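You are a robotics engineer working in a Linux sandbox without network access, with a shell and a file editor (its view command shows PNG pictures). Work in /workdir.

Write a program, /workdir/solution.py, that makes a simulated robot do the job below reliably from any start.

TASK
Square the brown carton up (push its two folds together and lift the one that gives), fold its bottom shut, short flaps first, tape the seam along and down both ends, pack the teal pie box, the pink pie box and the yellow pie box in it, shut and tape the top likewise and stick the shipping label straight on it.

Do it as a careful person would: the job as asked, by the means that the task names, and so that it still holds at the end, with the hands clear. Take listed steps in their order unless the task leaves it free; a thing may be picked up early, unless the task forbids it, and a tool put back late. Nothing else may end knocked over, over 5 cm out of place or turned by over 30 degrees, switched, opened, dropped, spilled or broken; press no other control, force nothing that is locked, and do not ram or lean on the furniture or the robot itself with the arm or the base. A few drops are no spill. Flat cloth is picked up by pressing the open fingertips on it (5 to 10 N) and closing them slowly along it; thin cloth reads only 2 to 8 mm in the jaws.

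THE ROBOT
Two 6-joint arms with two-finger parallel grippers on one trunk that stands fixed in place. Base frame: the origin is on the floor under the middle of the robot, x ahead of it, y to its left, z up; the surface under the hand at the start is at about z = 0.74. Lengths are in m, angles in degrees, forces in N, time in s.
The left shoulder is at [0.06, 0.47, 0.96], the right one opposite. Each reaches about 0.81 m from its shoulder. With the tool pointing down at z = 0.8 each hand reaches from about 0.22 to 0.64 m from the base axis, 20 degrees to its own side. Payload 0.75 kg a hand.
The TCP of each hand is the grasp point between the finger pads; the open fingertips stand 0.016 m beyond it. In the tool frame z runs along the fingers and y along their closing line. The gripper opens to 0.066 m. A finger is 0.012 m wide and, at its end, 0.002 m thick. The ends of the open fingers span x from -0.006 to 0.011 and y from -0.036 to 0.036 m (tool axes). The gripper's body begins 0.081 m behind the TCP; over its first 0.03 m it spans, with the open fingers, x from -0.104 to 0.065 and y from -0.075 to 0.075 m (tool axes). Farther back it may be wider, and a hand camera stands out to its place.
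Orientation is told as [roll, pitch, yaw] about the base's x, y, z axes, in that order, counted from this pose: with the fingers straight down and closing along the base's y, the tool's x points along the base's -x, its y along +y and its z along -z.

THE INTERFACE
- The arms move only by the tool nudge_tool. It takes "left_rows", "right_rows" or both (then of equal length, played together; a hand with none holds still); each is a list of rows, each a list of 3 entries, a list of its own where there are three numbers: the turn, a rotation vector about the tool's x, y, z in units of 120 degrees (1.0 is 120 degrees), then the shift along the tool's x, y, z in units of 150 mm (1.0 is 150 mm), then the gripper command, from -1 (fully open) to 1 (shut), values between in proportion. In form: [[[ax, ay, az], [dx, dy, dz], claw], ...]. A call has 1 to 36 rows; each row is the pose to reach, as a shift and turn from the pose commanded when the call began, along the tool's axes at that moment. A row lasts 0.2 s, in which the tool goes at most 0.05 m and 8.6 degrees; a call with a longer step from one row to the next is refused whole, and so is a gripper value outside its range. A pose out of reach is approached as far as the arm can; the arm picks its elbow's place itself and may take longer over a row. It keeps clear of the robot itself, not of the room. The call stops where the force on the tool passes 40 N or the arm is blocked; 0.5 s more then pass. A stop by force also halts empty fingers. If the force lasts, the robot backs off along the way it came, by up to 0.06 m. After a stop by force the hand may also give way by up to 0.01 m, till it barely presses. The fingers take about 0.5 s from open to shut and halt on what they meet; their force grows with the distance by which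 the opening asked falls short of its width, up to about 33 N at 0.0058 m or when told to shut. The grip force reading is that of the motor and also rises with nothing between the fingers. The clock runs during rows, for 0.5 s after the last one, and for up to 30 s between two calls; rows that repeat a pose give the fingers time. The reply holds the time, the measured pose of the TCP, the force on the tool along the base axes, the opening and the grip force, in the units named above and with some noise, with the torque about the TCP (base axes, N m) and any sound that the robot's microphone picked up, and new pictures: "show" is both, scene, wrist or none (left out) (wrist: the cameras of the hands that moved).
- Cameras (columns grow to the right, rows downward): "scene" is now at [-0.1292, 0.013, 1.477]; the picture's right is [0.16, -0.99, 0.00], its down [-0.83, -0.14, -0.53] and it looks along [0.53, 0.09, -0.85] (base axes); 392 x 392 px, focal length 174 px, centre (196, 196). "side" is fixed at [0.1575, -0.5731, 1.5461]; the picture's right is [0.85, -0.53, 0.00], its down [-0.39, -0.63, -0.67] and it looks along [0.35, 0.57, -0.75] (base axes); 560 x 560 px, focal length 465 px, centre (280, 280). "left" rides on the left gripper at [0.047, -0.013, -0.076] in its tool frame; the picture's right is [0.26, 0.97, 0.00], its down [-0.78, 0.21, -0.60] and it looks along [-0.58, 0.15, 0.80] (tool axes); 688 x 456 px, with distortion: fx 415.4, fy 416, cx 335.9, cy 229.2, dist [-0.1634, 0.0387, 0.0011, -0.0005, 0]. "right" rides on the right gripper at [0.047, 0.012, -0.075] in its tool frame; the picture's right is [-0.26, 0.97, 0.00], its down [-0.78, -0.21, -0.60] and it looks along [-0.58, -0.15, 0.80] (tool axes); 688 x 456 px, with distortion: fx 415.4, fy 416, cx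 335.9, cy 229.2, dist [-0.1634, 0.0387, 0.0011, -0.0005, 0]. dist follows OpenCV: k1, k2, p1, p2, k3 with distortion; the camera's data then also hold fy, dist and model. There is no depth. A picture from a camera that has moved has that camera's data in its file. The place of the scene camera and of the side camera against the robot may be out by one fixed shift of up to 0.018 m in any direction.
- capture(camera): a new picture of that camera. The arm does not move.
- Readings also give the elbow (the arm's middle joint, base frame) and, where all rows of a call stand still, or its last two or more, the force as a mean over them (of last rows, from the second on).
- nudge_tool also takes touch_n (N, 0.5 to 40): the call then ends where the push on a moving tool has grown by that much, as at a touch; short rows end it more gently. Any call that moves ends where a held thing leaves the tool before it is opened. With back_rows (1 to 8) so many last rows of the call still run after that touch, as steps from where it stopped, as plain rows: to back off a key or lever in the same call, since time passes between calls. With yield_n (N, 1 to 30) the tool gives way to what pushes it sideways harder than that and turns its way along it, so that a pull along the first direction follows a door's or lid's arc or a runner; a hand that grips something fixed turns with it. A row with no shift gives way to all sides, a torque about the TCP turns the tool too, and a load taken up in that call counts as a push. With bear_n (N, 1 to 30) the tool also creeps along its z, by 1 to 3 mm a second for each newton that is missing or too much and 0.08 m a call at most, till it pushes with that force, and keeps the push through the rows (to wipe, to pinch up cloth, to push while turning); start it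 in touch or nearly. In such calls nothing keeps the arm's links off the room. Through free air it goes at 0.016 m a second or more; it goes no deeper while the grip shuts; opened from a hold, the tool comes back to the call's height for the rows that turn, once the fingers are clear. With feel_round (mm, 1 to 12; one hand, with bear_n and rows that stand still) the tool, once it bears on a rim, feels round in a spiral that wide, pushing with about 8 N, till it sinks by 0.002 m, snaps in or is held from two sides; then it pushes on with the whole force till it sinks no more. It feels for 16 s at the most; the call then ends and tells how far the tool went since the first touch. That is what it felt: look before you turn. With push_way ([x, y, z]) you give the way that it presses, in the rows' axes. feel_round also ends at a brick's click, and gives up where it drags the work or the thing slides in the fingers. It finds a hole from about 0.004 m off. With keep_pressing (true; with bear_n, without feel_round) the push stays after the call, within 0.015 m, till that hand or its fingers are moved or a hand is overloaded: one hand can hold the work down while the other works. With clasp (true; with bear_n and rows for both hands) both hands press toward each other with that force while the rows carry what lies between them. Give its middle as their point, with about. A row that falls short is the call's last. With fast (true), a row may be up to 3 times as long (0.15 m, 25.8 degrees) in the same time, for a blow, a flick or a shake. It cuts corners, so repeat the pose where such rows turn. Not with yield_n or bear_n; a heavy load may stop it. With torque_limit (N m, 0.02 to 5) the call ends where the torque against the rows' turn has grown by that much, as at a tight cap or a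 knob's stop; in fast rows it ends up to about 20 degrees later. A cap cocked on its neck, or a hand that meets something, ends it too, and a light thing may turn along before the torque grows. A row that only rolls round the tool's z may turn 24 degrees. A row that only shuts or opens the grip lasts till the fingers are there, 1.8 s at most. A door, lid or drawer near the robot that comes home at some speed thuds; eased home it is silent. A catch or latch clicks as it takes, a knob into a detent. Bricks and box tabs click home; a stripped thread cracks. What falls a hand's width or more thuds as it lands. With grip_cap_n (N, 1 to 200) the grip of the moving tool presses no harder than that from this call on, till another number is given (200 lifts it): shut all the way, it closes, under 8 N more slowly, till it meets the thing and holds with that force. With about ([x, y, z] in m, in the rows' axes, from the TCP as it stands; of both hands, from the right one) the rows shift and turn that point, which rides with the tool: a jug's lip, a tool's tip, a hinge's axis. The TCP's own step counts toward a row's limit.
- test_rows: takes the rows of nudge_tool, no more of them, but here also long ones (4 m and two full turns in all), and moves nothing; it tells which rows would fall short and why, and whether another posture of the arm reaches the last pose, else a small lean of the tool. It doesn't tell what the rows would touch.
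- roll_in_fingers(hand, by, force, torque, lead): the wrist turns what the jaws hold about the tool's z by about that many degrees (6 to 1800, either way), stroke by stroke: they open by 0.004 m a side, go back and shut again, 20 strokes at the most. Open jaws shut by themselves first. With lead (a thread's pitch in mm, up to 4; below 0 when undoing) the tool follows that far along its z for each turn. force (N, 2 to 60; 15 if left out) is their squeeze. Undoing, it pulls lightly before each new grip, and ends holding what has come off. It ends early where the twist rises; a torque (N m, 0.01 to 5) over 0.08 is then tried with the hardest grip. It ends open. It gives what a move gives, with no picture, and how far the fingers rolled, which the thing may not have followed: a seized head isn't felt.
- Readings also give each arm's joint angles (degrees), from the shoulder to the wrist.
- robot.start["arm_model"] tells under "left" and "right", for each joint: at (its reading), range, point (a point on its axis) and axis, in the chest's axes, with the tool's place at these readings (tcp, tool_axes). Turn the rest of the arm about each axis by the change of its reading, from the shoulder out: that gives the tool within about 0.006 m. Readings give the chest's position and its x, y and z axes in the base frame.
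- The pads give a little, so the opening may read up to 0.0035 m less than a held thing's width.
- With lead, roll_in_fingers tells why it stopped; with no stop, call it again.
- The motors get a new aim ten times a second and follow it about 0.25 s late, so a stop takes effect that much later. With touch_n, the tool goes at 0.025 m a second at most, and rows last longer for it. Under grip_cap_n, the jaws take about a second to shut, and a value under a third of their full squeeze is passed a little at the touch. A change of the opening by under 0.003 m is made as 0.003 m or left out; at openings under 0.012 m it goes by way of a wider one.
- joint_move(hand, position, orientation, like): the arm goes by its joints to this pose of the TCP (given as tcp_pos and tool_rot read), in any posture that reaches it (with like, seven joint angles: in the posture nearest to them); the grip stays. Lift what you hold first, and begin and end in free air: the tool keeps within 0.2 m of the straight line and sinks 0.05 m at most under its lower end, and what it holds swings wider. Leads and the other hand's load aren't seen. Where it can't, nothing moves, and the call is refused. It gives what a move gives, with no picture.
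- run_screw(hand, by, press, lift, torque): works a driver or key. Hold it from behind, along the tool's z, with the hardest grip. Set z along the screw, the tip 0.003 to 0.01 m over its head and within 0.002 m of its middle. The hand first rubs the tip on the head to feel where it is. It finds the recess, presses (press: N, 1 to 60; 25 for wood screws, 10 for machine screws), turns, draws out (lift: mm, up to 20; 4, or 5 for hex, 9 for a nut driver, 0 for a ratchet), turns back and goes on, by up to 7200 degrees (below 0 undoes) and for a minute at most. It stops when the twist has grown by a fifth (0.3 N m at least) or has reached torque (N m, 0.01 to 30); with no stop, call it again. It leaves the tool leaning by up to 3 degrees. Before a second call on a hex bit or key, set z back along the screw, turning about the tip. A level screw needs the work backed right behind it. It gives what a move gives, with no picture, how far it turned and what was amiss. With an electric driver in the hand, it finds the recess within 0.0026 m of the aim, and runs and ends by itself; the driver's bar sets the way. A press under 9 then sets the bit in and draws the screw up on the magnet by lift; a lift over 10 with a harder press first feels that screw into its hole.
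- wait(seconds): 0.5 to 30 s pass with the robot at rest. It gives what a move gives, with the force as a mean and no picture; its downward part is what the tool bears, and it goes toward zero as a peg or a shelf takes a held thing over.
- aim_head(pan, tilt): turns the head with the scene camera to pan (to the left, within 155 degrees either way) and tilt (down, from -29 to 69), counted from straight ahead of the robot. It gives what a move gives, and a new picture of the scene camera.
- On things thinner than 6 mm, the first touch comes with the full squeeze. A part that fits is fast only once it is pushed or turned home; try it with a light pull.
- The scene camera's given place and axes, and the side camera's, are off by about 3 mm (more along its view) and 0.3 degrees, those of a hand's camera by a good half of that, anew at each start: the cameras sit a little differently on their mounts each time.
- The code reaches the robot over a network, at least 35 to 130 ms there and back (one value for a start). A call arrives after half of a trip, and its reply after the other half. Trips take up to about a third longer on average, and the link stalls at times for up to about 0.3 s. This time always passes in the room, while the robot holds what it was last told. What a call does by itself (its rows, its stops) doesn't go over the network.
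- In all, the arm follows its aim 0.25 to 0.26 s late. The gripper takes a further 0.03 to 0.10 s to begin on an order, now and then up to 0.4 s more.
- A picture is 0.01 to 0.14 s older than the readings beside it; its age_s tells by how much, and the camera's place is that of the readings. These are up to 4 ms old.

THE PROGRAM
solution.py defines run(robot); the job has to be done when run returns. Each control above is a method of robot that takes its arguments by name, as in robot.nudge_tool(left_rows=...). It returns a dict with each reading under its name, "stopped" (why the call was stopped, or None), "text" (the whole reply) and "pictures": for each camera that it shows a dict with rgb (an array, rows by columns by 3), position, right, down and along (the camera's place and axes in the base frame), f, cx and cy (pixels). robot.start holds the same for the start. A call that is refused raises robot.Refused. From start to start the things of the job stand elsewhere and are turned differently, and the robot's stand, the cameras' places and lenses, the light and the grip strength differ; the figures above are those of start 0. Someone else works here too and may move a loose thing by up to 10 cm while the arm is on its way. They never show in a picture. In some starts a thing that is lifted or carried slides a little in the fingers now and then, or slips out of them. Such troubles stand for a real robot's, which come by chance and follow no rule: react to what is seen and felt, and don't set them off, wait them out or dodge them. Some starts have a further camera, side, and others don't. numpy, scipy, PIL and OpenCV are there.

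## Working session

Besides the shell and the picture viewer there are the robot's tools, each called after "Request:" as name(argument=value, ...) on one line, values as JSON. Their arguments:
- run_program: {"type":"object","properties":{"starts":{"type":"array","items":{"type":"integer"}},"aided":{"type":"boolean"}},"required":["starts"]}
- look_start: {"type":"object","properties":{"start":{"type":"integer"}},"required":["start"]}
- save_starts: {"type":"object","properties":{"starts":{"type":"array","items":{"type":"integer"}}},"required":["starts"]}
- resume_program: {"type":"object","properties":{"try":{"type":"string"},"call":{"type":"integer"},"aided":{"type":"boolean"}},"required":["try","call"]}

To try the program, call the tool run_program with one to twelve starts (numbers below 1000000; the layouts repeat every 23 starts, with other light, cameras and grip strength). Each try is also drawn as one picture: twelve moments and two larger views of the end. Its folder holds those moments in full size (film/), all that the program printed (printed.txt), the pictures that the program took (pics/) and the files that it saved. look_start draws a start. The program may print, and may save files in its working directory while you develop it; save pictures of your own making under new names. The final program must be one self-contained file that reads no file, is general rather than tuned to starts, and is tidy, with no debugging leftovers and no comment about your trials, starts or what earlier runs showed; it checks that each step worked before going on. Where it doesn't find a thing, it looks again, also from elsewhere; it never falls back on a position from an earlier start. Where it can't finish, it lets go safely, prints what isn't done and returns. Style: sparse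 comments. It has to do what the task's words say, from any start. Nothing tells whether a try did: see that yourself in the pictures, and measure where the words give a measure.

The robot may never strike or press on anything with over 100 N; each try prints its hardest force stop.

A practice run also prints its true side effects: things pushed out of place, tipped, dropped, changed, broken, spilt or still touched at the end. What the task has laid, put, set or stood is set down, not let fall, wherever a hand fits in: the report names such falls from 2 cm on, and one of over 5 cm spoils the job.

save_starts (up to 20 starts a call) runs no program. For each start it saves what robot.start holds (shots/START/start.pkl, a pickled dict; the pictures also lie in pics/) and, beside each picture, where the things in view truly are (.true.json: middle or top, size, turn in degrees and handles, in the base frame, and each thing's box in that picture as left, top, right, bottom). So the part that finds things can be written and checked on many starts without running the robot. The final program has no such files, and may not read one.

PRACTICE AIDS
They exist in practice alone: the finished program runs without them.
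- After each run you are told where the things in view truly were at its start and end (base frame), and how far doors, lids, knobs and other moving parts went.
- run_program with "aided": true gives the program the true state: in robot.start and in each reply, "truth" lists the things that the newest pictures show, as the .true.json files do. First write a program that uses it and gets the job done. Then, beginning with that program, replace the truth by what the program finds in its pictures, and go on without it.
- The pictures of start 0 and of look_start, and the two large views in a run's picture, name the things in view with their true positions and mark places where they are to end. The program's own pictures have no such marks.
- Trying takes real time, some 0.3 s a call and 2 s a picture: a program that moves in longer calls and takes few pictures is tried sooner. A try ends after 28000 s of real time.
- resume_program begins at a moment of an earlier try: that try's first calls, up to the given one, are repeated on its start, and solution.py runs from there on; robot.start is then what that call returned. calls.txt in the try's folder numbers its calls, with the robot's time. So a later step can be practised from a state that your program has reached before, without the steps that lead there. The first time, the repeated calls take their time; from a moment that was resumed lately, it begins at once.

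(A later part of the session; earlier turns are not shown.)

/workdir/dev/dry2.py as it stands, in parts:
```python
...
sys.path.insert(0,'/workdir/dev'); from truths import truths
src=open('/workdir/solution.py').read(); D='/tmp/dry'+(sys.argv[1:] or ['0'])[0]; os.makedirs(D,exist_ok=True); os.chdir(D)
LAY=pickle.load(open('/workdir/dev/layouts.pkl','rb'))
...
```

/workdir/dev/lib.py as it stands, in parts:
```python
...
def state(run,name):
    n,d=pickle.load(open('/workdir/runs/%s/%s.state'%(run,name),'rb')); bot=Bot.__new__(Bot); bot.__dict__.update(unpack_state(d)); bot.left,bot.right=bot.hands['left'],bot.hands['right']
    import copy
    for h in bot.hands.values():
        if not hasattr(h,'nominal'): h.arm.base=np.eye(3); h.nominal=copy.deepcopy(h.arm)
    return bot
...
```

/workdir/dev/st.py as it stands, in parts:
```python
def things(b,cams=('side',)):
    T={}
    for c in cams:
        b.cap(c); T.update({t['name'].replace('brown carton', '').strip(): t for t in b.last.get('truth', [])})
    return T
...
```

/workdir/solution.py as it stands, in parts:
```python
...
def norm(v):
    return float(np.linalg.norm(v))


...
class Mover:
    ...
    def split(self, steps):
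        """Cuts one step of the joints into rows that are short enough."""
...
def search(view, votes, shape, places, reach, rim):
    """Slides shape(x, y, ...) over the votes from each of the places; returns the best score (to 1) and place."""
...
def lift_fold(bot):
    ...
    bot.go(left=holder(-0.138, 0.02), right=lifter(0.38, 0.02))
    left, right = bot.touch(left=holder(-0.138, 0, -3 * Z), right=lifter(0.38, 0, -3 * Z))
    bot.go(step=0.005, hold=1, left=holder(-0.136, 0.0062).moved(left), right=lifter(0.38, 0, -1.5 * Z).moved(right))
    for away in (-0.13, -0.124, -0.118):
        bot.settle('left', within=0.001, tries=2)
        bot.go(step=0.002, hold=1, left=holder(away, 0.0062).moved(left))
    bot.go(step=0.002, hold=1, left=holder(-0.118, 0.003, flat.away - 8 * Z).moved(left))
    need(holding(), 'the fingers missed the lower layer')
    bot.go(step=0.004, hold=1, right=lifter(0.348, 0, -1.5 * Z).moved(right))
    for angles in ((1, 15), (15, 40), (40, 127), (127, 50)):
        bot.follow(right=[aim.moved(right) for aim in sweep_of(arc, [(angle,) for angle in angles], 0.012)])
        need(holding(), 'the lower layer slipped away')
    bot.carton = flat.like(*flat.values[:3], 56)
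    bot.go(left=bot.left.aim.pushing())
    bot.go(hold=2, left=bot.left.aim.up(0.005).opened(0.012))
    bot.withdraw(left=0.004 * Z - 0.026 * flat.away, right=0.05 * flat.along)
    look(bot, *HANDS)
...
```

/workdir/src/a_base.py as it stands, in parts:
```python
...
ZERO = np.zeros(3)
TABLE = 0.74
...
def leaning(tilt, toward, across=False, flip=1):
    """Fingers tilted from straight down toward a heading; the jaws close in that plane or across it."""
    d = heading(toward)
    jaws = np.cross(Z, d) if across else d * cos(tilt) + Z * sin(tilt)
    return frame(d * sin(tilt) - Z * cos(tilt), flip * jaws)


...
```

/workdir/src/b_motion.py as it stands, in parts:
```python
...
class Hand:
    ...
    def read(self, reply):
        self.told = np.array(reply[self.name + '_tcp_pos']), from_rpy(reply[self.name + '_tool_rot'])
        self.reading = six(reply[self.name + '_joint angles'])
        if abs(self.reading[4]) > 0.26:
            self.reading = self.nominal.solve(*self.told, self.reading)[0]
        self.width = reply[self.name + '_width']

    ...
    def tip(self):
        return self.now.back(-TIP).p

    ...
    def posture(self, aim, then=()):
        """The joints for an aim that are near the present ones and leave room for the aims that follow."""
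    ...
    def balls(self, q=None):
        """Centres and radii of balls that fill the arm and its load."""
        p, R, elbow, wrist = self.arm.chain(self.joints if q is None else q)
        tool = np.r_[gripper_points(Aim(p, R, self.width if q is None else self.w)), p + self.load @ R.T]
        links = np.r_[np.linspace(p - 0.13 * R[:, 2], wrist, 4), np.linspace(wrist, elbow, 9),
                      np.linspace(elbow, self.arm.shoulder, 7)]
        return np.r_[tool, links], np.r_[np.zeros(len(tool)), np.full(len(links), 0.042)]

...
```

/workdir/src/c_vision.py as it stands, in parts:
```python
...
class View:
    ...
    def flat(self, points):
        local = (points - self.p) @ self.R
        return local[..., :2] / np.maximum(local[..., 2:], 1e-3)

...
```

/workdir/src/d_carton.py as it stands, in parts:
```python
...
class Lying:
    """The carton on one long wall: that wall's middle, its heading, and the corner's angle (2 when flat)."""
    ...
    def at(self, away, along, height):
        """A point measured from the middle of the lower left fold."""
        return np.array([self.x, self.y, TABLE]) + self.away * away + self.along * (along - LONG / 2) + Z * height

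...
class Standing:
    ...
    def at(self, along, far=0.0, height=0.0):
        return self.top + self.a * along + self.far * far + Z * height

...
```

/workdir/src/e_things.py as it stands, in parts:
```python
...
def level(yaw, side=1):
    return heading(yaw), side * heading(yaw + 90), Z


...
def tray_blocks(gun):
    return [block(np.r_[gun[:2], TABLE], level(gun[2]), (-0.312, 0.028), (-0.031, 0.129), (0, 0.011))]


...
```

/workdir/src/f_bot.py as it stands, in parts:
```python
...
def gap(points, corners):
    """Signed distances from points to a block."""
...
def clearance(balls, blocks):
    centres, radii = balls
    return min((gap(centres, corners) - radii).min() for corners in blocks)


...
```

Request:
run_program(starts=[50,40,53,28,31,42,24,37], aided=true)

```text
start 50: the program ran to its end; ended at 1220 s after 711 calls; force stops 0; side effects: none; picture: runs/089_start50/film.png
truly, at the start (base frame, m): brown carton middle [0.461, -0.075, 0.742], turned -87.0 degrees; pie box middle [0.454, 0.265, 0.762], turned 175.0 degrees; brown carton inside top [0.417, -0.078, 0.818], turned -87.0 degrees; pie box middle [0.447, 0.185, 0.762], turned 175.0 degrees; pie box middle [0.441, 0.106, 0.762], turned 175.0 degrees; shipping label middle [0.625, 0.059, 0.815], turned -72.0 degrees; brown carton left bottom flap middle [0.375, -0.05, 0.748], turned to 0.0 degrees (shut 90.0, open 0.0); brown carton front bottom flap middle [0.373, -0.081, 0.742], turned to 0.0 degrees (shut 90.0, open 0.0); brown carton left wall middle [0.459, -0.045, 0.748], turned to 2.0 degrees (shut 90.0, open 0.0); brown carton back bottom flap middle [0.381, -0.23, 0.751], turned to 0.0 degrees (shut 90.0, open 0.0); order tray middle [0.447,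 0.185, 0.745], turned 85.0 degrees; brown carton back wall middle [0.47, -0.225, 0.751], turned to 178.0 degrees (shut 90.0, open 0.0); brown carton right bottom flap middle [0.387, -0.26, 0.744], turned to -0.0 degrees (shut 90.0, open 0.0); brown carton left top flap middle [0.544, -0.04, 0.748], turned to 0.0 degrees (shut 90.0, open 0.0); brown carton front top flap middle [0.55, -0.07, 0.742], turned to 0.0 degrees (shut 90.0, open 0.0); brown carton right wall middle [0.472, -0.255, 0.744], turned to 2.0 degrees (shut 90.0, open 0.0)
truly, at the end (base frame, m): brown carton middle [0.351, -0.184, 0.792], turned 150.0 degrees; pie box middle [0.447, -0.158, 0.765], turned 58.0 degrees; brown carton inside top [0.39, -0.118, 0.748], turned 150.0 degrees; pie box middle [0.32, -0.081, 0.765], turned 65.0 degrees; pie box middle [0.388, -0.117, 0.762], turned 60.0 degrees; shipping label middle [0.406, -0.081, 0.845], turned -123.0 degrees; red tape gun middle [0.46, -0.522, 0.775], turned -24.0 degrees; tool tray middle [0.457, -0.507, 0.745], turned -110.0 degrees; brown carton front top flap middle [0.37, -0.151, 0.843], turned to 90.2 degrees (shut 90.0, open 0.0); brown carton left top flap middle [0.446, -0.152, 0.839], turned to 90.0 degrees (shut 90.0, open 0.0); brown carton left wall middle [0.479, -0.17, 0.792], turned to 87.4 degrees (shut 90.0, open 0.0); order tray middle [0.447, 0.185, 0.745], turned 85.0 degrees; brown carton back top flap middle [0.403, -0.081, 0.843], turned to 90.3 degrees (shut 90.0, open 0.0); brown carton right top flap middle [0.328, -0.08, 0.839], turned to 90.0 degrees (shut 90.0, open 0.0)
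truly, parts that move: brown carton left bottom flap turns from 90 (shut) to 0 (open) degrees: 0 at the start, 0 to 123 on the way, 89.7 at the end; brown carton front bottom flap turns from 90 (shut) to 0 (open) degrees: 0 at the start, -0.9 to 90.3 on the way, 90 at the end; brown carton left wall turns from 90 (shut) to 0 (open) degrees: 2 at the start, 2 to 125.9 on the way, 87.4 at the end; brown carton back bottom flap turns from 90 (shut) to 0 (open) degrees: 0 at the start, -1.7 to 90.3 on the way, 90 at the end; brown carton back wall turns from 90 (shut) to 0 (open) degrees: 178 at the start, 54.1 to 178 on the way, 92.6 at the end; brown carton right bottom flap turns from 90 (shut) to 0 (open) degrees: -0 at the start, -0 to 110.5 on the way, 89.7 at the end; brown carton left top flap turns from 90 (shut) to 0 (open) degrees: 0 at the start, -14.9 to 126.7 on the way, 90 at the end; brown carton front top flap turns from 90 (shut) to 0 (open) degrees: 0 at the start, -50.2 to 90.3 on the way, 90.2 at the end
The carton is packed, taped and labelled.

start 40: the program ran to its end; ended at 1308 s after 767 calls; force stops 1, the hardest at 40 N; side effects: none; picture: runs/089_start40/film.png
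truly, at the start (base frame, m): brown carton middle [0.454, -0.095, 0.742], turned -94.0 degrees; pie box middle [0.512, 0.238, 0.762], turned 83.0 degrees; brown carton inside top [0.409, -0.092, 0.818], turned -94.0 degrees; pie box middle [0.433, 0.248, 0.762], turned 83.0 degrees; pie box middle [0.353, 0.257, 0.762], turned 83.0 degrees; shipping label middle [0.615, 0.063, 0.815], turned -91.0 degrees; brown carton left bottom flap middle [0.371, -0.059, 0.748], turned to 0.0 degrees (shut 90.0, open 0.0); brown carton front bottom flap middle [0.365, -0.089, 0.742], turned to 0.0 degrees (shut 90.0, open 0.0); brown carton left wall middle [0.456, -0.065, 0.748], turned to 2.0 degrees (shut 90.0, open 0.0); brown carton back bottom flap middle [0.356, -0.239, 0.751], turned to 0.0 degrees (shut 90.0, open 0.0); brown carton back wall middle [0.444, -0.245, 0.751], turned to 178.0 degrees (shut 90.0, open 0.0); order tray middle [0.433, 0.248, 0.745], turned -7.0 degrees; brown carton left top flap middle [0.541, -0.07, 0.748], turned to 0.0 degrees (shut 90.0, open 0.0); brown carton front top flap middle [0.543, -0.101, 0.742], turned to 0.0 degrees (shut 90.0, open 0.0); brown carton back top flap middle [0.533, -0.25, 0.751], turned to 0.0 degrees (shut 90.0, open 0.0); label feeder middle [0.641, 0.062, 0.777], turned -91.0 degrees
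truly, at the end (base frame, m): brown carton middle [0.35, -0.179, 0.792], turned 150.0 degrees; pie box middle [0.454, -0.148, 0.765], turned 58.0 degrees; brown carton inside top [0.389, -0.113, 0.748], turned 150.0 degrees; pie box middle [0.325, -0.076, 0.765], turned 64.0 degrees; pie box middle [0.388, -0.114, 0.762], turned 60.0 degrees; shipping label middle [0.403, -0.079, 0.845], turned -121.0 degrees; red tape gun middle [0.493, -0.528, 0.773], turned -25.0 degrees; tool tray middle [0.483, -0.51, 0.745], turned -113.0 degrees; brown carton front top flap middle [0.37, -0.147, 0.843], turned to 90.2 degrees (shut 90.0, open 0.0); order tray middle [0.433, 0.248, 0.745], turned -7.0 degrees; brown carton left top flap middle [0.445, -0.148, 0.839], turned to 90.0 degrees (shut 90.0, open 0.0); brown carton left wall middle [0.478, -0.166, 0.792], turned to 87.4 degrees (shut 90.0, open 0.0); brown carton back top flap middle [0.403, -0.077, 0.843], turned to 90.3 degrees (shut 90.0, open 0.0)
truly, parts that move: brown carton left bottom flap turns from 90 (shut) to 0 (open) degrees: 0 at the start, -1.1 to 122.8 on the way, 89.7 at the end; brown carton front bottom flap turns from 90 (shut) to 0 (open) degrees: 0 at the start, -1.5 to 90.3 on the way, 90 at the end; brown carton left wall turns from 90 (shut) to 0 (open) degrees: 2 at the start, 2 to 127.9 on the way, 87.4 at the end; brown carton back bottom flap turns from 90 (shut) to 0 (open) degrees: 0 at the start, -3.2 to 90.3 on the way, 90 at the end; brown carton back wall turns from 90 (shut) to 0 (open) degrees: 178 at the start, 52.1 to 178 on the way, 92.6 at the end; brown carton left top flap turns from 90 (shut) to 0 (open) degrees: 0 at the start, 0 to 128.2 on the way, 90 at the end;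 brown carton front top flap turns from 90 (shut) to 0 (open) degrees: 0 at the start, -50.5 to 90.3 on the way, 90.2 at the end; brown carton back top flap turns from 90 (shut) to 0 (open) degrees: 0 at the start, -10 to 90.4 on the way, 90.3 at the end
Trouble: a move was stopped: stopped in row 10 (right hand): the force on the tool passed its limit at 40 N (the readings are from after the stop); the commanded pose is now the measured one.
Trouble: the pink pie box has been moved.
The carton is packed, taped and labelled.

start 53: the program ran to its end; ended at 1140 s after 687 calls; force stops 0; side effects: none; picture: runs/089_start53/film.png
truly, at the start (base frame, m): brown carton middle [0.441, -0.059, 0.742], turned -82.0 degrees; pie box middle [0.406, 0.134, 0.762], turned -4.0 degrees; brown carton inside top [0.397, -0.065, 0.818], turned -82.0 degrees; pie box middle [0.412, 0.213, 0.762], turned -4.0 degrees; pie box middle [0.418, 0.293, 0.762], turned -4.0 degrees; shipping label middle [0.645, 0.194, 0.815], turned -70.0 degrees; order tray middle [0.412, 0.213, 0.745], turned -94.0 degrees; brown carton left bottom flap middle [0.353, -0.041, 0.748], turned to 0.0 degrees (shut 90.0, open 0.0); brown carton front bottom flap middle [0.353, -0.072, 0.742], turned to 0.0 degrees (shut 90.0, open 0.0); brown carton left wall middle [0.437, -0.029, 0.748], turned to 2.0 degrees (shut 90.0, open 0.0); brown carton back bottom flap middle [0.375, -0.22, 0.751], turned to 0.0 degrees (shut 90.0, open 0.0); brown carton back wall middle [0.463, -0.208, 0.751], turned to 178.0 degrees (shut 90.0, open 0.0); brown carton right bottom flap middle [0.383, -0.249, 0.744], turned to -0.0 degrees (shut 90.0, open 0.0); brown carton right wall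 middle [0.467, -0.238, 0.744], turned to 2.0 degrees (shut 90.0, open 0.0); brown carton left top flap middle [0.521, -0.017, 0.748], turned to 0.0 degrees (shut 90.0, open 0.0); brown carton front top flap middle [0.529, -0.046, 0.742], turned to 0.0 degrees (shut 90.0, open 0.0)
truly, at the end (base frame, m): brown carton middle [0.355, -0.183, 0.792], turned 150.0 degrees; pie box middle [0.452, -0.156, 0.765], turned -124.0 degrees; brown carton inside top [0.394, -0.117, 0.748], turned 150.0 degrees; pie box middle [0.326, -0.078, 0.765], turned -117.0 degrees; pie box middle [0.393, -0.115, 0.762], turned -121.0 degrees; shipping label middle [0.408, -0.083, 0.845], turned -121.0 degrees; red tape gun middle [0.49, -0.519, 0.773], turned -23.0 degrees; tool tray middle [0.484, -0.504, 0.745], turned -111.0 degrees; brown carton front top flap middle [0.374, -0.15, 0.843], turned to 90.2 degrees (shut 90.0, open 0.0); brown carton left top flap middle [0.449, -0.151, 0.839], turned to 90.0 degrees (shut 90.0, open 0.0); order tray middle [0.412, 0.213, 0.745], turned -94.0 degrees; brown carton left wall middle [0.483, -0.169, 0.792], turned to 87.4 degrees (shut 90.0, open 0.0); brown carton back top flap middle [0.408, -0.08, 0.843], turned to 90.3 degrees (shut 90.0, open 0.0); brown carton right top flap middle [0.332, -0.079, 0.839], turned to 90.0 degrees (shut 90.0, open 0.0)
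truly, parts that move: brown carton left bottom flap turns from 90 (shut) to 0 (open) degrees: 0 at the start, -0.1 to 123.8 on the way, 89.7 at the end; brown carton front bottom flap turns from 90 (shut) to 0 (open) degrees: 0 at the start, -1.5 to 90.3 on the way, 90 at the end; brown carton left wall turns from 90 (shut) to 0 (open) degrees: 2 at the start, 2 to 125 on the way, 87.4 at the end; brown carton back bottom flap turns from 90 (shut) to 0 (open) degrees: 0 at the start, -1.6 to 90.3 on the way, 90 at the end; brown carton back wall turns from 90 (shut) to 0 (open) degrees: 178 at the start, 55 to 178 on the way, 92.6 at the end; brown carton right bottom flap turns from 90 (shut) to 0 (open) degrees: -0 at the start, -0 to 107.3 on the way, 89.7 at the end; brown carton right wall turns from 90 (shut) to 0 (open) degrees: 2 at the start, 2 to 125 on the way, 87.4 at the end; brown carton left top flap turns from 90 (shut) to 0 (open) degrees: 0 at the start, 0 to 125.4 on the way, 90 at the end
The carton is packed, taped and labelled.

start 28: the program ran to its end; ended at 1221 s after 729 calls; force stops 0; side effects: none; picture: runs/089_start28/film.png
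truly, at the start (base frame, m): brown carton middle [0.471, -0.101, 0.742], turned -105.0 degrees; pie box middle [0.438, 0.197, 0.762], turned 1.0 degrees; brown carton inside top [0.427, -0.089, 0.818], turned -105.0 degrees; pie box middle [0.436, 0.277, 0.762], turned 1.0 degrees; pie box middle [0.435, 0.357, 0.762], turned 1.0 degrees; shipping label middle [0.654, 0.136, 0.815], turned -79.0 degrees; brown carton left bottom flap middle [0.396, -0.05, 0.748], turned to 0.0 degrees (shut 90.0, open 0.0); brown carton front bottom flap middle [0.385, -0.078, 0.742], turned to 0.0 degrees (shut 90.0, open 0.0); brown carton back bottom flap middle [0.346, -0.223, 0.751], turned to 0.0 degrees (shut 90.0, open 0.0); brown carton left wall middle [0.478, -0.071, 0.748], turned to 2.0 degrees (shut 90.0, open 0.0); brown carton right bottom flap middle [0.342, -0.253, 0.744], turned to -0.0 degrees (shut 90.0, open 0.0); brown carton back wall middle [0.432, -0.245, 0.751], turned to 178.0 degrees (shut 90.0, open 0.0); order tray middle [0.436, 0.277, 0.745], turned -89.0 degrees; brown carton right wall middle [0.425, -0.275, 0.744], turned to 2.0 degrees (shut 90.0, open 0.0); brown carton left top flap middle [0.56, -0.093, 0.748], turned to 0.0 degrees (shut 90.0, open 0.0); brown carton front top flap middle [0.556, -0.123, 0.742], turned to 0.0 degrees (shut 90.0, open 0.0)
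truly, at the end (base frame, m): brown carton middle [0.351, -0.176, 0.792], turned 150.0 degrees; pie box middle [0.451, -0.152, 0.765], turned 59.0 degrees; brown carton inside top [0.39, -0.11, 0.748], turned 150.0 degrees; pie box middle [0.325, -0.075, 0.765], turned 64.0 degrees; pie box middle [0.387, -0.115, 0.762], turned -120.0 degrees; shipping label middle [0.403, -0.073, 0.845], turned -121.0 degrees; red tape gun middle [0.532, -0.497, 0.773], turned -14.0 degrees; tool tray middle [0.518, -0.483, 0.745], turned -101.0 degrees; order tray middle [0.436, 0.277, 0.745], turned -89.0 degrees; brown carton front top flap middle [0.371, -0.143, 0.843], turned to 90.2 degrees (shut 90.0, open 0.0); brown carton left top flap middle [0.446, -0.144, 0.839], turned to 90.0 degrees (shut 90.0, open 0.0); brown carton left wall middle [0.48, -0.161, 0.792], turned to 87.4 degrees (shut 90.0, open 0.0); brown carton back top flap middle [0.403, -0.073, 0.843], turned to 90.3 degrees (shut 90.0, open 0.0); brown carton right top flap middle [0.328, -0.073, 0.839], turned to 90.0 degrees (shut 90.0, open 0.0)
truly, parts that move: brown carton left bottom flap turns from 90 (shut) to 0 (open) degrees: 0 at the start, 0 to 121.6 on the way, 89.7 at the end; brown carton front bottom flap turns from 90 (shut) to 0 (open) degrees: 0 at the start, -1.4 to 90.3 on the way, 90 at the end; brown carton back bottom flap turns from 90 (shut) to 0 (open) degrees: 0 at the start, -1.7 to 90.3 on the way, 90 at the end; brown carton left wall turns from 90 (shut) to 0 (open) degrees: 2 at the start, 2 to 124.1 on the way, 87.4 at the end; brown carton right bottom flap turns from 90 (shut) to 0 (open) degrees: -0 at the start, -0 to 108.5 on the way, 89.7 at the end; brown carton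 back wall turns from 90 (shut) to 0 (open) degrees: 178 at the start, 55.9 to 178 on the way, 92.6 at the end; brown carton right wall turns from 90 (shut) to 0 (open) degrees: 2 at the start, 2 to 124.1 on the way, 87.4 at the end; brown carton left top flap turns from 90 (shut) to 0 (open) degrees: 0 at the start, 0 to 127 on the way, 90 at the end
Trouble: the pink pie box has been moved.
The carton is packed, taped and labelled.

start 31: the program ran to its end; ended at 1267 s after 764 calls; force stops 0; side effects: none; picture: runs/089_start31/film.png
truly, at the start (base frame, m): pie box middle [0.367, 0.152, 0.762], turned -21.0 degrees; brown carton inside top [0.319, -0.083, 0.818], turned -91.0 degrees; pie box middle [0.395, 0.226, 0.762], turned -21.0 degrees; pie box middle [0.424, 0.301, 0.762], turned -21.0 degrees; shipping label middle [0.597, 0.146, 0.815], turned -99.0 degrees; brown carton left wall middle [0.364, -0.053, 0.748], turned to 2.0 degrees (shut 90.0, open 0.0); brown carton left bottom flap middle [0.279, -0.052, 0.748], turned to 0.0 degrees (shut 90.0, open 0.0); brown carton front bottom flap middle [0.275, -0.082, 0.742], turned to 0.0 degrees (shut 90.0, open 0.0); brown carton left top flap middle [0.449, -0.054, 0.748], turned to 0.0 degrees (shut 90.0, open 0.0); brown carton front top flap middle [0.452, -0.084, 0.742], turned to 0.0 degrees (shut 90.0, open 0.0); brown carton back wall middle [0.362, -0.233, 0.751], turned to 178.0 degrees (shut 90.0, open 0.0); brown carton back bottom flap middle [0.273, -0.232, 0.751], turned to 0.0 degrees (shut 90.0, open 0.0); order tray middle [0.395, 0.226, 0.745], turned -111.0 degrees; brown carton back top flap middle [0.451, -0.234, 0.751], turned to 0.0 degrees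 (shut 90.0, open 0.0); label feeder middle [0.623, 0.142, 0.777], turned -99.0 degrees
truly, at the end (base frame, m): brown carton middle [0.356, -0.178, 0.792], turned 149.0 degrees; pie box middle [0.454, -0.151, 0.765], turned -125.0 degrees; brown carton inside top [0.396, -0.112, 0.748], turned 149.0 degrees; pie box middle [0.326, -0.076, 0.765], turned -117.0 degrees; pie box middle [0.392, -0.111, 0.762], turned -121.0 degrees; shipping label middle [0.412, -0.079, 0.845], turned -121.0 degrees; red tape gun middle [0.479, -0.494, 0.773], turned -18.0 degrees; tool tray middle [0.476, -0.482, 0.745], turned -105.0 degrees; brown carton front top flap middle [0.376, -0.145, 0.843], turned to 90.2 degrees (shut 90.0, open 0.0); brown carton left top flap middle [0.451, -0.148, 0.839], turned to 90.0 degrees (shut 90.0, open 0.0); order tray middle [0.395, 0.226, 0.745], turned -111.0 degrees; brown carton left wall middle [0.485, -0.166, 0.792], turned to 87.4 degrees (shut 90.0, open 0.0); brown carton back top flap middle [0.41, -0.076, 0.843], turned to 90.3 degrees (shut 90.0, open 0.0); brown carton right top flap middle [0.335, -0.074, 0.839], turned to 90.0 degrees (shut 90.0, open 0.0)
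truly, parts that move: brown carton left wall turns from 90 (shut) to 0 (open) degrees: 2 at the start, 2 to 122.6 on the way, 87.4 at the end; brown carton left bottom flap turns from 90 (shut) to 0 (open) degrees: 0 at the start, 0 to 119.7 on the way, 89.7 at the end; brown carton front bottom flap turns from 90 (shut) to 0 (open) degrees: 0 at the start, -0.9 to 90.3 on the way, 90 at the end; brown carton left top flap turns from 90 (shut) to 0 (open) degrees: 0 at the start, 0 to 128.1 on the way, 90 at the end; brown carton front top flap turns from 90 (shut) to 0 (open) degrees: 0 at the start, -50.1 to 90.3 on the way, 90.2 at the end; brown carton back wall turns from 90 (shut) to 0 (open) degrees: 178 at the start, 57.4 to 178 on the way, 92.6 at the end; brown carton back bottom flap turns from 90 (shut) to 0 (open) degrees: 0 at the start, -1.6 to 90.3 on the way, 90 at the end; brown carton back top flap turns from 90 (shut) to 0 (open) degrees: 0 at the start, -0.8 to 90.3 on the way, 90.3 at the end
Trouble: the fingers missed the lower layer.
Trouble: the pink pie box has been moved.
The carton is packed, taped and labelled.

start 42: the program ran to its end; ended at 1225 s after 739 calls; force stops 0; side effects: none; picture: runs/089_start42/film.png
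truly, at the start (base frame, m): brown carton middle [0.498, -0.134, 0.742], turned -120.0 degrees; pie box middle [0.447, 0.099, 0.762], turned -3.0 degrees; brown carton inside top [0.459, -0.111, 0.818], turned -120.0 degrees; pie box middle [0.451, 0.179, 0.762], turned -3.0 degrees; pie box middle [0.456, 0.259, 0.762], turned -3.0 degrees; shipping label middle [0.658, 0.121, 0.815], turned -77.0 degrees; order tray middle [0.451, 0.179, 0.745], turned -93.0 degrees; brown carton back bottom flap middle [0.345, -0.218, 0.751], turned to 0.0 degrees (shut 90.0, open 0.0); brown carton front bottom flap middle [0.421, -0.089, 0.742], turned to 0.0 degrees (shut 90.0, open 0.0); brown carton left bottom flap middle [0.44, -0.065, 0.748], turned to 0.0 degrees (shut 90.0, open 0.0); brown carton right bottom flap middle [0.334, -0.246, 0.744], turned to -0.0 degrees (shut 90.0, open 0.0); brown carton back wall middle [0.422, -0.263, 0.751], turned to 178.0 degrees (shut 90.0, open 0.0); brown carton left wall middle [0.513, -0.108, 0.748], turned to 2.0 degrees (shut 90.0, open 0.0); brown carton right wall middle [0.407, -0.289, 0.744], turned to 2.0 degrees (shut 90.0, open 0.0); brown carton back top flap middle [0.499, -0.308, 0.751], turned to 0.0 degrees (shut 90.0, open 0.0); brown carton left top flap middle [0.586, -0.15, 0.748], turned to 0.0 degrees (shut 90.0, open 0.0)
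truly, at the end (base frame, m): brown carton middle [0.348, -0.177, 0.792], turned 149.0 degrees; pie box middle [0.451, -0.148, 0.765], turned 60.0 degrees; brown carton inside top [0.388, -0.111, 0.748], turned 149.0 degrees; pie box middle [0.321, -0.07, 0.765], turned -118.0 degrees; pie box middle [0.386, -0.112, 0.761], turned -120.0 degrees; shipping label middle [0.402, -0.076, 0.845], turned -122.0 degrees; red tape gun middle [0.5, -0.515, 0.773], turned 4.0 degrees; tool tray middle [0.499, -0.518, 0.745], turned -84.0 degrees; brown carton front top flap middle [0.368, -0.144, 0.843], turned to 90.2 degrees (shut 90.0, open 0.0); brown carton left top flap middle [0.443, -0.147, 0.839], turned to 90.0 degrees (shut 90.0, open 0.0); brown carton left wall middle [0.477, -0.165, 0.792], turned to 87.6 degrees (shut 90.0, open 0.0); order tray middle [0.452, 0.188, 0.745], turned -94.0 degrees; brown carton back top flap middle [0.403, -0.075, 0.843], turned to 90.3 degrees (shut 90.0, open 0.0); brown carton right top flap middle [0.328, -0.073, 0.839], turned to 90.0 degrees (shut 90.0, open 0.0)
truly, parts that move: brown carton back bottom flap turns from 90 (shut) to 0 (open) degrees: 0 at the start, -1.6 to 90.3 on the way, 90 at the end; brown carton front bottom flap turns from 90 (shut) to 0 (open) degrees: 0 at the start, -0.8 to 90.3 on the way, 90 at the end; brown carton left bottom flap turns from 90 (shut) to 0 (open) degrees: 0 at the start, 0 to 125.5 on the way, 89.7 at the end; brown carton right bottom flap turns from 90 (shut) to 0 (open) degrees: -0 at the start, -0 to 106.5 on the way, 89.7 at the end; brown carton back wall turns from 90 (shut) to 0 (open) degrees: 178 at the start, 55.7 to 178 on the way, 92.4 at the end; brown carton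 left wall turns from 90 (shut) to 0 (open) degrees: 2 at the start, 2 to 124.3 on the way, 87.6 at the end; brown carton right wall turns from 90 (shut) to 0 (open) degrees: 2 at the start, 2 to 124.3 on the way, 87.6 at the end; brown carton back top flap turns from 90 (shut) to 0 (open) degrees: 0 at the start, -1.2 to 90.3 on the way, 90.3 at the end
The carton is packed, taped and labelled.

start 24: the program ran to its end; ended at 1237 s after 698 calls; force stops 0; side effects: none; picture: runs/089_start24/film.png
truly, at the start (base frame, m): brown carton middle [0.462, -0.149, 0.742], turned -88.0 degrees; pie box middle [0.403, 0.121, 0.762], turned -16.0 degrees; brown carton inside top [0.418, -0.151, 0.818], turned -88.0 degrees; pie box middle [0.425, 0.198, 0.762], turned -16.0 degrees; pie box middle [0.447, 0.275, 0.762], turned -16.0 degrees; shipping label middle [0.663, 0.133, 0.815], turned -123.0 degrees; brown carton left bottom flap middle [0.376, -0.122, 0.748], turned to 0.0 degrees (shut 90.0, open 0.0); brown carton front bottom flap middle [0.373, -0.153, 0.742], turned to 0.0 degrees (shut 90.0, open 0.0); brown carton left wall middle [0.461, -0.119, 0.748], turned to 2.0 degrees (shut 90.0, open 0.0); order tray middle [0.425, 0.198, 0.745], turned -106.0 degrees; brown carton back bottom flap middle [0.38, -0.302, 0.751], turned to 0.0 degrees (shut 90.0, open 0.0); brown carton left top flap middle [0.546, -0.115, 0.748], turned to 0.0 degrees (shut 90.0, open 0.0); brown carton front top flap middle [0.551, -0.145, 0.742], turned to 0.0 degrees (shut 90.0, open 0.0); brown carton back wall middle [0.468, -0.299, 0.751], turned to 178.0 degrees (shut 90.0, open 0.0); brown carton right bottom flap middle [0.385, -0.332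, 0.744], turned to -0.0 degrees (shut 90.0, open 0.0); brown carton right wall middle [0.47, -0.329, 0.744], turned to 2.0 degrees (shut 90.0, open 0.0)
truly, at the end (base frame, m): brown carton middle [0.374, -0.183, 0.792], turned 151.0 degrees; pie box middle [0.472, -0.153, 0.765], turned -119.0 degrees; brown carton inside top [0.411, -0.116, 0.748], turned 151.0 degrees; pie box middle [0.341, -0.079, 0.765], turned -115.0 degrees; pie box middle [0.403, -0.119, 0.762], turned -118.0 degrees; shipping label middle [0.425, -0.084, 0.845], turned -120.0 degrees; red tape gun middle [0.565, -0.494, 0.773], turned 10.0 degrees; brown carton front top flap middle [0.393, -0.15, 0.843], turned to 90.2 degrees (shut 90.0, open 0.0); tool tray middle [0.547, -0.497, 0.745], turned -80.0 degrees; brown carton left top flap middle [0.468, -0.15, 0.839], turned to 90.0 degrees (shut 90.0, open 0.0); brown carton left wall middle [0.502, -0.167, 0.792], turned to 87.4 degrees (shut 90.0, open 0.0); order tray middle [0.425, 0.198, 0.745], turned -106.0 degrees; brown carton right top flap middle [0.349, -0.08, 0.839], turned to 90.0 degrees (shut 90.0, open 0.0); brown carton back top flap middle [0.425, -0.08, 0.843], turned to 90.3 degrees (shut 90.0, open 0.0)
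truly, parts that move: brown carton left bottom flap turns from 90 (shut) to 0 (open) degrees: 0 at the start, 0 to 123.2 on the way, 89.7 at the end; brown carton front bottom flap turns from 90 (shut) to 0 (open) degrees: 0 at the start, -1.3 to 90.3 on the way, 90 at the end; brown carton left wall turns from 90 (shut) to 0 (open) degrees: 2 at the start, 2 to 125.6 on the way, 87.4 at the end; brown carton back bottom flap turns from 90 (shut) to 0 (open) degrees: 0 at the start, -1.6 to 90.3 on the way, 90 at the end; brown carton left top flap turns from 90 (shut) to 0 (open) degrees: 0 at the start, 0 to 127.6 on the way, 90 at the end; brown carton front top flap turns from 90 (shut) to 0 (open) degrees: 0 at the start, -50.4 to 90.4 on the way, 90.2 at the end; brown carton back wall turns from 90 (shut) to 0 (open) degrees: 178 at the start, 54.4 to 178 on the way, 92.6 at the end; brown carton right bottom flap turns from 90 (shut) to 0 (open) degrees: -0 at the start, -0 to 106.5 on the way, 89.7 at the end
The carton is packed, taped and labelled.

start 37: the program ran to its end; ended at 1219 s after 724 calls; force stops 0; side effects: none; picture: runs/089_start37/film.png
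truly, at the start (base frame, m): brown carton middle [0.42, -0.09, 0.742], turned -118.0 degrees; pie box middle [0.486, 0.222, 0.762], turned 103.0 degrees; brown carton inside top [0.381, -0.069, 0.818], turned -118.0 degrees; pie box middle [0.408, 0.204, 0.762], turned 103.0 degrees; pie box middle [0.33, 0.186, 0.762], turned 103.0 degrees; shipping label middle [0.625, 0.117, 0.815], turned -68.0 degrees; brown carton left bottom flap middle [0.359, -0.024, 0.748], turned to 0.0 degrees (shut 90.0, open 0.0); brown carton front bottom flap middle [0.342, -0.049, 0.742], turned to 0.0 degrees (shut 90.0, open 0.0); brown carton left wall middle [0.434, -0.063, 0.748], turned to 2.0 degrees (shut 90.0, open 0.0); order tray middle [0.408, 0.204, 0.745], turned 13.0 degrees; brown carton back bottom flap middle [0.272, -0.182, 0.751], turned to 0.0 degrees (shut 90.0, open 0.0); brown carton back wall middle [0.351, -0.223, 0.751], turned to 178.0 degrees (shut 90.0, open 0.0); brown carton left top flap middle [0.51, -0.103, 0.748], turned to 0.0 degrees (shut 90.0, open 0.0); brown carton front top flap middle [0.499, -0.131, 0.742], turned to 0.0 degrees (shut 90.0, open 0.0); brown carton back top flap middle [0.429, -0.264, 0.751], turned to 0.0 degrees (shut 90.0, open 0.0); label feeder middle [0.649, 0.127, 0.777], turned -68.0 degrees
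truly, at the end (base frame, m): brown carton middle [0.358, -0.18, 0.792], turned 152.0 degrees; pie box middle [0.457, -0.147, 0.765], turned 60.0 degrees; brown carton inside top [0.393, -0.112, 0.748], turned 152.0 degrees; pie box middle [0.324, -0.079, 0.765], turned 66.0 degrees; pie box middle [0.391, -0.11, 0.762], turned 62.0 degrees; shipping label middle [0.408, -0.077, 0.845], turned -120.0 degrees; red tape gun middle [0.482, -0.51, 0.773], turned 14.0 degrees; tool tray middle [0.472, -0.511, 0.745], turned -75.0 degrees; brown carton front top flap middle [0.375, -0.147, 0.843], turned to 90.2 degrees (shut 90.0, open 0.0); brown carton left top flap middle [0.451, -0.144, 0.839], turned to 90.0 degrees (shut 90.0, open 0.0); order tray middle [0.408, 0.204, 0.745], turned 13.0 degrees; brown carton left wall middle [0.485, -0.16, 0.792], turned to 87.4 degrees (shut 90.0, open 0.0); brown carton right top flap middle [0.33, -0.078, 0.839], turned to 90.0 degrees (shut 90.0, open 0.0); brown carton back top flap middle [0.405, -0.075, 0.843], turned to 90.3 degrees (shut 90.0, open 0.0)
truly, parts that move: brown carton left bottom flap turns from 90 (shut) to 0 (open) degrees: 0 at the start, 0 to 126.4 on the way, 89.7 at the end; brown carton front bottom flap turns from 90 (shut) to 0 (open) degrees: 0 at the start, -1 to 90.3 on the way, 90 at the end; brown carton left wall turns from 90 (shut) to 0 (open) degrees: 2 at the start, 2 to 122.3 on the way, 87.4 at the end; brown carton back bottom flap turns from 90 (shut) to 0 (open) degrees: 0 at the start, -1.6 to 90.3 on the way, 90 at the end; brown carton back wall turns from 90 (shut) to 0 (open) degrees: 178 at the start, 57.7 to 178 on the way, 92.6 at the end; brown carton left top flap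 turns from 90 (shut) to 0 (open) degrees: 0 at the start, 0 to 123.9 on the way, 90 at the end; brown carton front top flap turns from 90 (shut) to 0 (open) degrees: 0 at the start, -50.3 to 90.3 on the way, 90.2 at the end; brown carton back top flap turns from 90 (shut) to 0 (open) degrees: 0 at the start, -5.4 to 90.3 on the way, 90.3 at the end
The carton is packed, taped and labelled.
```

```bash
cd /workdir && grep -B6 -A4 "STOP" runs/089_start40/log.txt | cut -c1-200; n=$(grep "STOP" runs/089_start40/log.txt | head -1 | sed 's/^c\([0-9]*\).*/\1/'); awk -v n=$n '$1>=n-5 && $1<=n+1' runs/089_start40/moves.txt | cut -c1-250; grep -B4 -A2 "TROUBLE square" runs/089_start31/log.txt | cut -c1-200; cat dev/ends.py | cut -c1-200
```

```text
c55 find yellow 357 259 84 m1.00 | err -0 -0 0.01
c57 find label 560 69 -0.66 | err -3 1 -0.18
c57 KEEP find_things real 79
c62   touch {'l': 0.3, 'r': -0.2}
c74 look square_up s0.96 | exp 477 -81 -99 2 | got 482 -80 -99 2 | true 481 -79 -99 2 1.00
c82   touch {'l': 3.4, 'r': 1.1}
c91 STOP stopped in row 10 (right hand): the force on the tool passed its limit at 40 N (the readings are from after the stop); the commanded pose is now the measured one
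c91 TROUBLE square_up a move was stopped: stopped in row 10 (right hand): the force on the tool passed its limit at 40 N (the readin [1538, 1473]
c107 look square_up s0.97 | exp 482 -80 -99 2 | got 493 -86 -101 2 | true 493 -85 -101 2 1.00
c112   touch {'l': 1.1, 'r': -0.8}
c124 look square_up s0.97 | exp 477 -81 -99 2 | got 477 -84 -98 2 | true 477 -83 -97 2 1.00
86 [1538, 1469, 475] l [0.3303, -0.0725, 0.7614] F[-2.6, 10.0, 4.1] w0.0000 q76,56,73,112,-45,18
87 [1538, 1469, 475] l [0.3306, -0.0728, 0.7617] F[2.9, -10.5, -5.9] w0.0000 q76,56,73,112,-45,18
88 [1470] l [0.3351, -0.0729, 0.7614] F[-2.4, 8.1, 4.4] w0.0000 q76,56,73,111,-44,18
89 [1470] l [0.3406, -0.0728, 0.7597] F[-3.0, 9.5, 4.4] w0.0000 q75,56,72,112,-44,18
90 [1471] l [0.3428, -0.0746, 0.7579] F[-6.1, 8.5, 17.9] w0.0000 q75,57,72,111,-44,17
91 [1473] r [0.4099, -0.3191, 0.7728] F[-0.1, 0.9, 0.4] w0.0596 q2,31,123,72,47,-54
c57 KEEP find_things real 80
c62   touch {'l': 1.0, 'r': 1.2}
c72 look square_up s0.95 | exp 486 -75 -90 2 | got 483 -77 -90 2 | true 483 -75 -89 2 1.00
c81   touch {'l': 3.4, 'r': 1.7}
c92 TROUBLE square_up the fingers missed the lower layer [1538, 1472]
c107 look square_up s0.96 | exp 483 -77 -90 2 | got 489 -80 -90 2 | true 490 -77 -90 2 1.00
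c116   touch {'l': 3.7, 'r': -1.1}
exec(open('/workdir/dev/lib.py').read())
import re
I=[];N=[]
def warp(v,C,end):
    f,d=np.meshgrid(np.linspace(-.06,.06,120),np.linspace(-.005,.085,90)); P=C.at(end*(LONG/2+BOARD))+f[...,None]*C.far-d[...,None]*Z
    im=sample(v.rgb,v.pixel(P)).astype(float); return np.clip(im[...,::-1]*130/np.median(im),0,255).astype(np.uint8)
for d in sorted(sum([glob.glob('/workdir/runs/%s*'%a) for a in sys.argv[1:]],[])):
    run=d.split('/')[-1]; L=open(d+'/log.txt').read(); done=set()
    for m in re.finditer(r'c(\d+) look (\S+) \S+ \| exp .*? \| got (.*?) \|.*\nc(\d+) taped (\w)',L):
        if m[2] in done: continue
        done.add(m[2]); g=np.array(m[3].split(),float); g[:2]/=1e3; C=Standing(*g,inverted='2' not in m[2])
        I.append(np.vstack([warp(load(run,'%04d_'%int(m[4]))[0],C,-1),warp(load(run,'%04d_'%(int(m[1])-1))[0],C,1)])); N.append(run[9:]+('t ' if '2' in m[2] else 'b ')+m[5])
sheet(I,min(8,len(I)),names=N)
```

View /workdir/runs/089_start50/film.png

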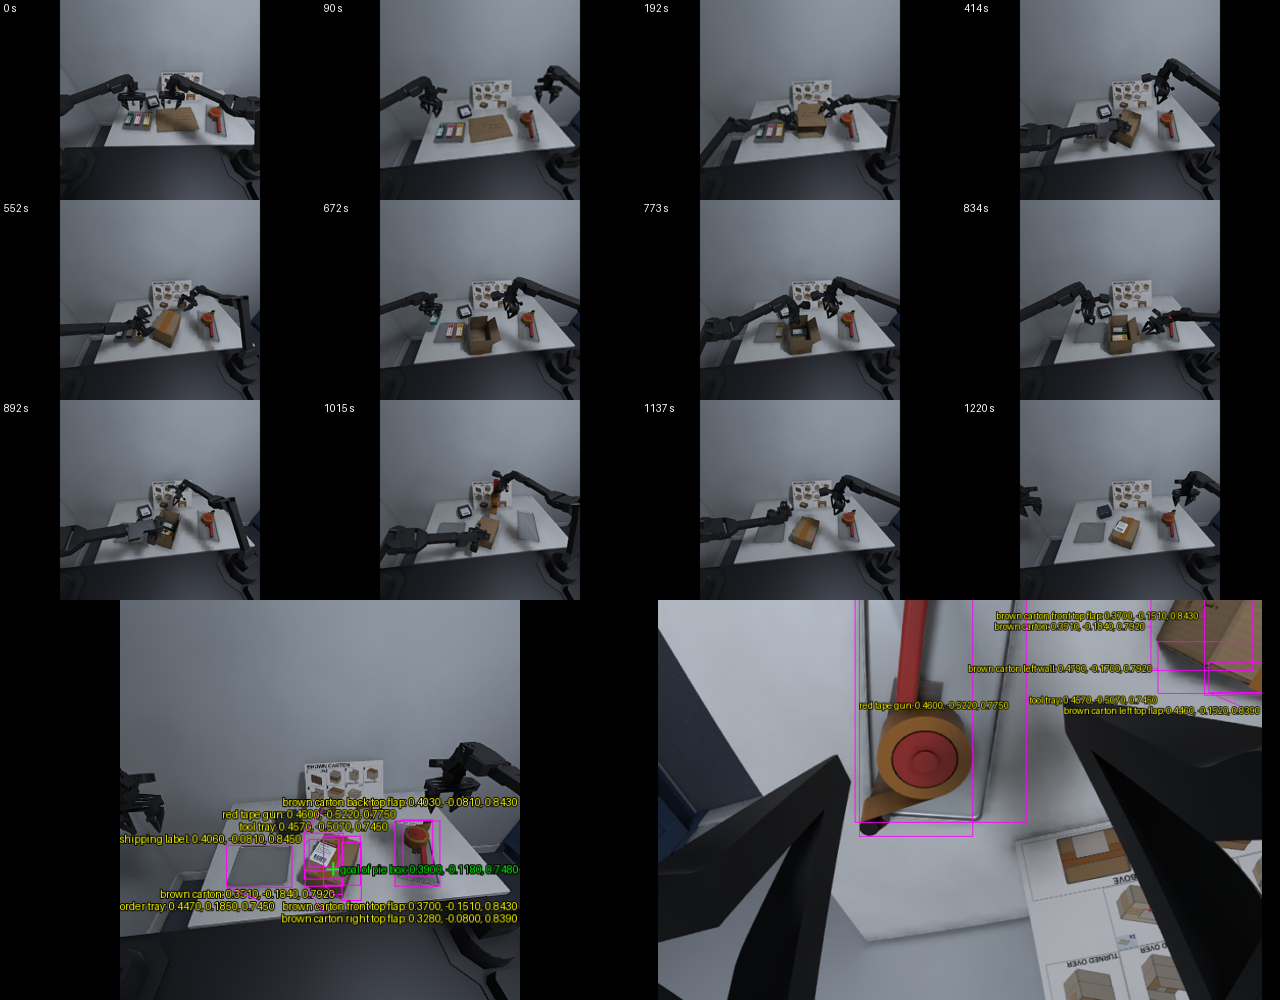

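```bash
cd /workdir && awk '$1>=76 && $1<=96' runs/089_start40/moves.txt | grep -o "^[0-9]*\| r \[.*" | paste -sd' ' | sed 's/ \([0-9]\+\)  r/\n\1 r/g' | cut -c1-120; awk '$1>=130 && $1<=146' runs/089_start40/moves.txt | grep " r \[" | sed 's/ l \[.* r \[/ r [/' | cut -c1-130; cat > /tmp/a.py <<'E'
exec(open('/workdir/dev/lib.py').read())
bot=state('089_start40','find_things'); tray=tray_blocks(bot.gun); flat=Lying(.482,-.08,-99,2); print(bot.gun)
for away in (-.085,-.065,-.045,-.025):
  for al in (.38,.364,.348):
    b=tip(flat.at(away,al,.0015), flat.axes @ leaning(45, 90), 0.06, ZERO, y=-0.03); bot.right.w=.06; q=bot.right.posture(b); B=bot.right.balls(q)
    d=gap(B[0],tray[0])-B[1]; i=d.argmin()
    print(away,al,b.p,np.degrees(q).round(),'tray %.0f'%(1e3*d[i]),np.array(level(bot.gun[2]))@(B[0][i]-np.r_[bot.gun[:2],TABLE]),'gun %.0f'%(1e3*clearance(B,bot.things['gun'])))
E
python3 /tmp/a.py; ls runs/089_start40/pics | sed -n 20,30p
```

```text
77 78
79 r [0.3958, -0.3535, 0.8525] F[1.1, 0.0, 3.2] w0.0598 q-4,17,124,56,56,-42
81 r [0.3983, -0.3295, 0.7923] F[-4.6, -0.1, 3.4] w0.0598 q0,27,124,66,50,-53
82 r [0.3968, -0.3305, 0.7724] F[-13.3, -4.1, 22.0] w0.0582 q-0,31,124,69,49,-57
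83 r [0.3966, -0.3301, 0.7729] F[-5.5, -2.1, 3.5] w0.0592 q-0,31,124,68,49,-56 84 85 86 87 88 89 90
91 r [0.4099, -0.3191, 0.7728] F[-0.1, 0.9, 0.4] w0.0596 q2,31,123,72,47,-54 94 95 96
131 [1465] r [0.3985, -0.3347, 0.7927] F[-5.9, -0.4, 3.5] w0.0598 q-1,28,124,64,51,-52
132 [1058] r [0.3971, -0.3364, 0.7721] F[-12.2, -4.5, 22.7] w0.0584 q-1,31,124,67,50,-57
133 [1467] r [0.3969, -0.3359, 0.773] F[-2.9, -2.9, 2.2] w0.0594 q-1,31,124,66,50,-56
140 [1473] r [0.409, -0.3272, 0.7726] F[-15.5, -19.0, 27.2] w0.0596 q1,31,122,69,48,-54
141 [1538, 1475] r [0.4073, -0.3065, 0.8052] F[6.8, -3.6, -6.1] w0.0605 q4,26,122,66,49,-48
142 [1538, 1475] r [0.4092, -0.2763, 0.8511] F[-0.5, -2.5, -6.5] w0.0603 q9,19,120,61,50,-35
143 [1538, 1475] r [0.4368, -0.108, 0.8779] F[-14.3, -16.1, 10.2] w0.0603 q32,27,98,55,42,-5
144 [1538, 1475] r [0.4107, -0.2566, 0.8712] F[1.0, 0.1, 6.7] w0.0603 q12,17,119,60,50,-30
[  0.6083  -0.5992 -20.7666]
-0.085 0.38 [ 0.3565 -0.3292  0.7747] [  0.  26. 137.  82.  45. -66.] tray 3 [-0.3072  0.1262  0.0135] gun 5
-0.085 0.364 [ 0.359  -0.3134  0.7747] [  4.  26. 136.  84.  44. -65.] tray 10 [-0.3014  0.1279  0.0206] gun 19
-0.085 0.348 [ 0.3615 -0.2976  0.7747] [  7.  27. 135.  87.  43. -64.] tray 15 [-0.3093  0.1267  0.0262] gun 35
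-0.065 0.38 [ 0.3762 -0.3324  0.7747] [ -0.  28. 132.  79.  45. -62.] tray 3 [-0.3037  0.1269  0.0135] gun 3
-0.065 0.364 [ 0.3787 -0.3166  0.7747] [  3.  28. 132.  81.  44. -61.] tray 10 [-0.2962  0.129   0.0206] gun 19
-0.065 0.348 [ 0.3812 -0.3008  0.7747] [  6.  28. 131.  83.  44. -60.] tray 15 [-0.3034  0.1279  0.0262] gun 34
-0.045 0.38 [ 0.396  -0.3355  0.7747] [ -1.  29. 128.  75.  46. -58.] tray 3 [-0.3003  0.1277  0.0135] gun 4
-0.045 0.364 [ 0.3985 -0.3197  0.7747] [  2.  29. 128.  78.  45. -57.] tray 10 [-0.3053  0.1271  0.0206] gun 19
-0.045 0.348 [ 0.401  -0.3039  0.7747] [  5.  30. 127.  79.  44. -56.] tray 15 [-0.3113  0.1263  0.0262] gun 35
-0.025 0.38 [ 0.4157 -0.3386  0.7747] [ -1.  31. 124.  73.  47. -55.] tray 4 [-0.2807  0.1317  0.0135] gun 8
-0.025 0.364 [ 0.4182 -0.3228  0.7747] [  1.  31. 123.  74.  46. -54.] tray 10 [-0.2857  0.1312  0.0206] gun 24
-0.025 0.348 [ 0.4207 -0.307   0.7747] [  4.  31. 122.  76.  45. -53.] tray 15 [-0.2917  0.1304  0.0262] gun 39
021_left.png
025_left.json
025_left.png
029_left.json
029_left.png
032_left.json
032_left.png
038_right.json
038_right.png
041_right.json
041_right.png
```

```bash
cd /workdir && cat > /tmp/a.py <<'E'
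import glob,re,numpy as np
for d in sorted(glob.glob('/workdir/runs/08[589]*')):
    S=open(d+'/solution.py').read().split('\n') if glob.glob(d+'/solution.py') else None
    ln=[i+1 for i,l in enumerate(S) if 'lifter(0.348' in l][0] if S else None
    last=None; out=[]
    for l in open(d+'/moves.txt'):
        m=re.search(r' r (\[.*?\]) F(\[.*?\]) w(\S+)',l)
        if not m: continue
        p,F=np.array(eval(m[1])),np.array(eval(m[2])); fr=eval(l[l.index('['):l.index(']')+1])
        if fr and fr[-1]==ln: out.append('%s F%s %.0f'%(((p-last)*1e3).round(),F.round(),np.linalg.norm(F)))
        last=p
    print(d[14:],*out)
E
python3 /tmp/a.py
```

```text
085_start11 [ 1. 31. -0.] F[ 4. -1. -2.] 5
085_start12 [ 3. 26. -0.] F[-8. -4. 11.] 14
085_start13 [ 2. 29.  0.] F[-3. -2.  1.] 4
085_start14 [ 5. 19. -0.] F[ -9. -12.  16.] 22
085_start16 [ 4. 28.  1.] F[-4. -3.  3.] 5
085_start18 [ 0. 27. -0.] F[ 5. -3.  0.] 6
085_start21 [ 1. 29.  0.] F[-5. -3.  1.] 6
085_start22 [ 4. 28. -0.] F[-7. -2.  4.] 8
088_start26 [ 1. 29.  1.] F[-5. -3.  1.] 6
088_start27
088_start29 [ 2. 29.  0.] F[ 4. -1. -2.] 5
088_start30 [ 2. 29.  0.] F[-3. -2.  1.] 4
088_start32 [ 4. 26.  1.] F[-1. -3.  2.] 4
088_start33 [ 3. 27.  0.] F[ 1. -3. -1.] 3
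088_start39 [ 4. 28.  0.] F[-6. -2.  5.] 8
088_start45 [ 1. 30.  0.] F[-3. -2.  1.] 4
089_start24 [ 3. 25. -0.] F[-3. -4.  2.] 5
089_start28 [ 3. 26.  0.] F[-6. -4.  3.] 7
089_start31 [-1. 29. -2.] F[ 3. -2. -4.] 5
089_start37 [ 1. 30.  0.] F[-2. -2.  0.] 3
089_start40 [13. 11. -0.] F[-0.  1.  0.] 1 [12.  9. -0.] F[-16. -19.  27.] 37
089_start42 [ 4. 28.  0.] F[-7. -5. 10.] 13
089_start50 [11.  8. -0.] F[-15. -16.  21.] 30
089_start53 [ 2. 24. -0.] F[-2. -5.  3.] 6
```

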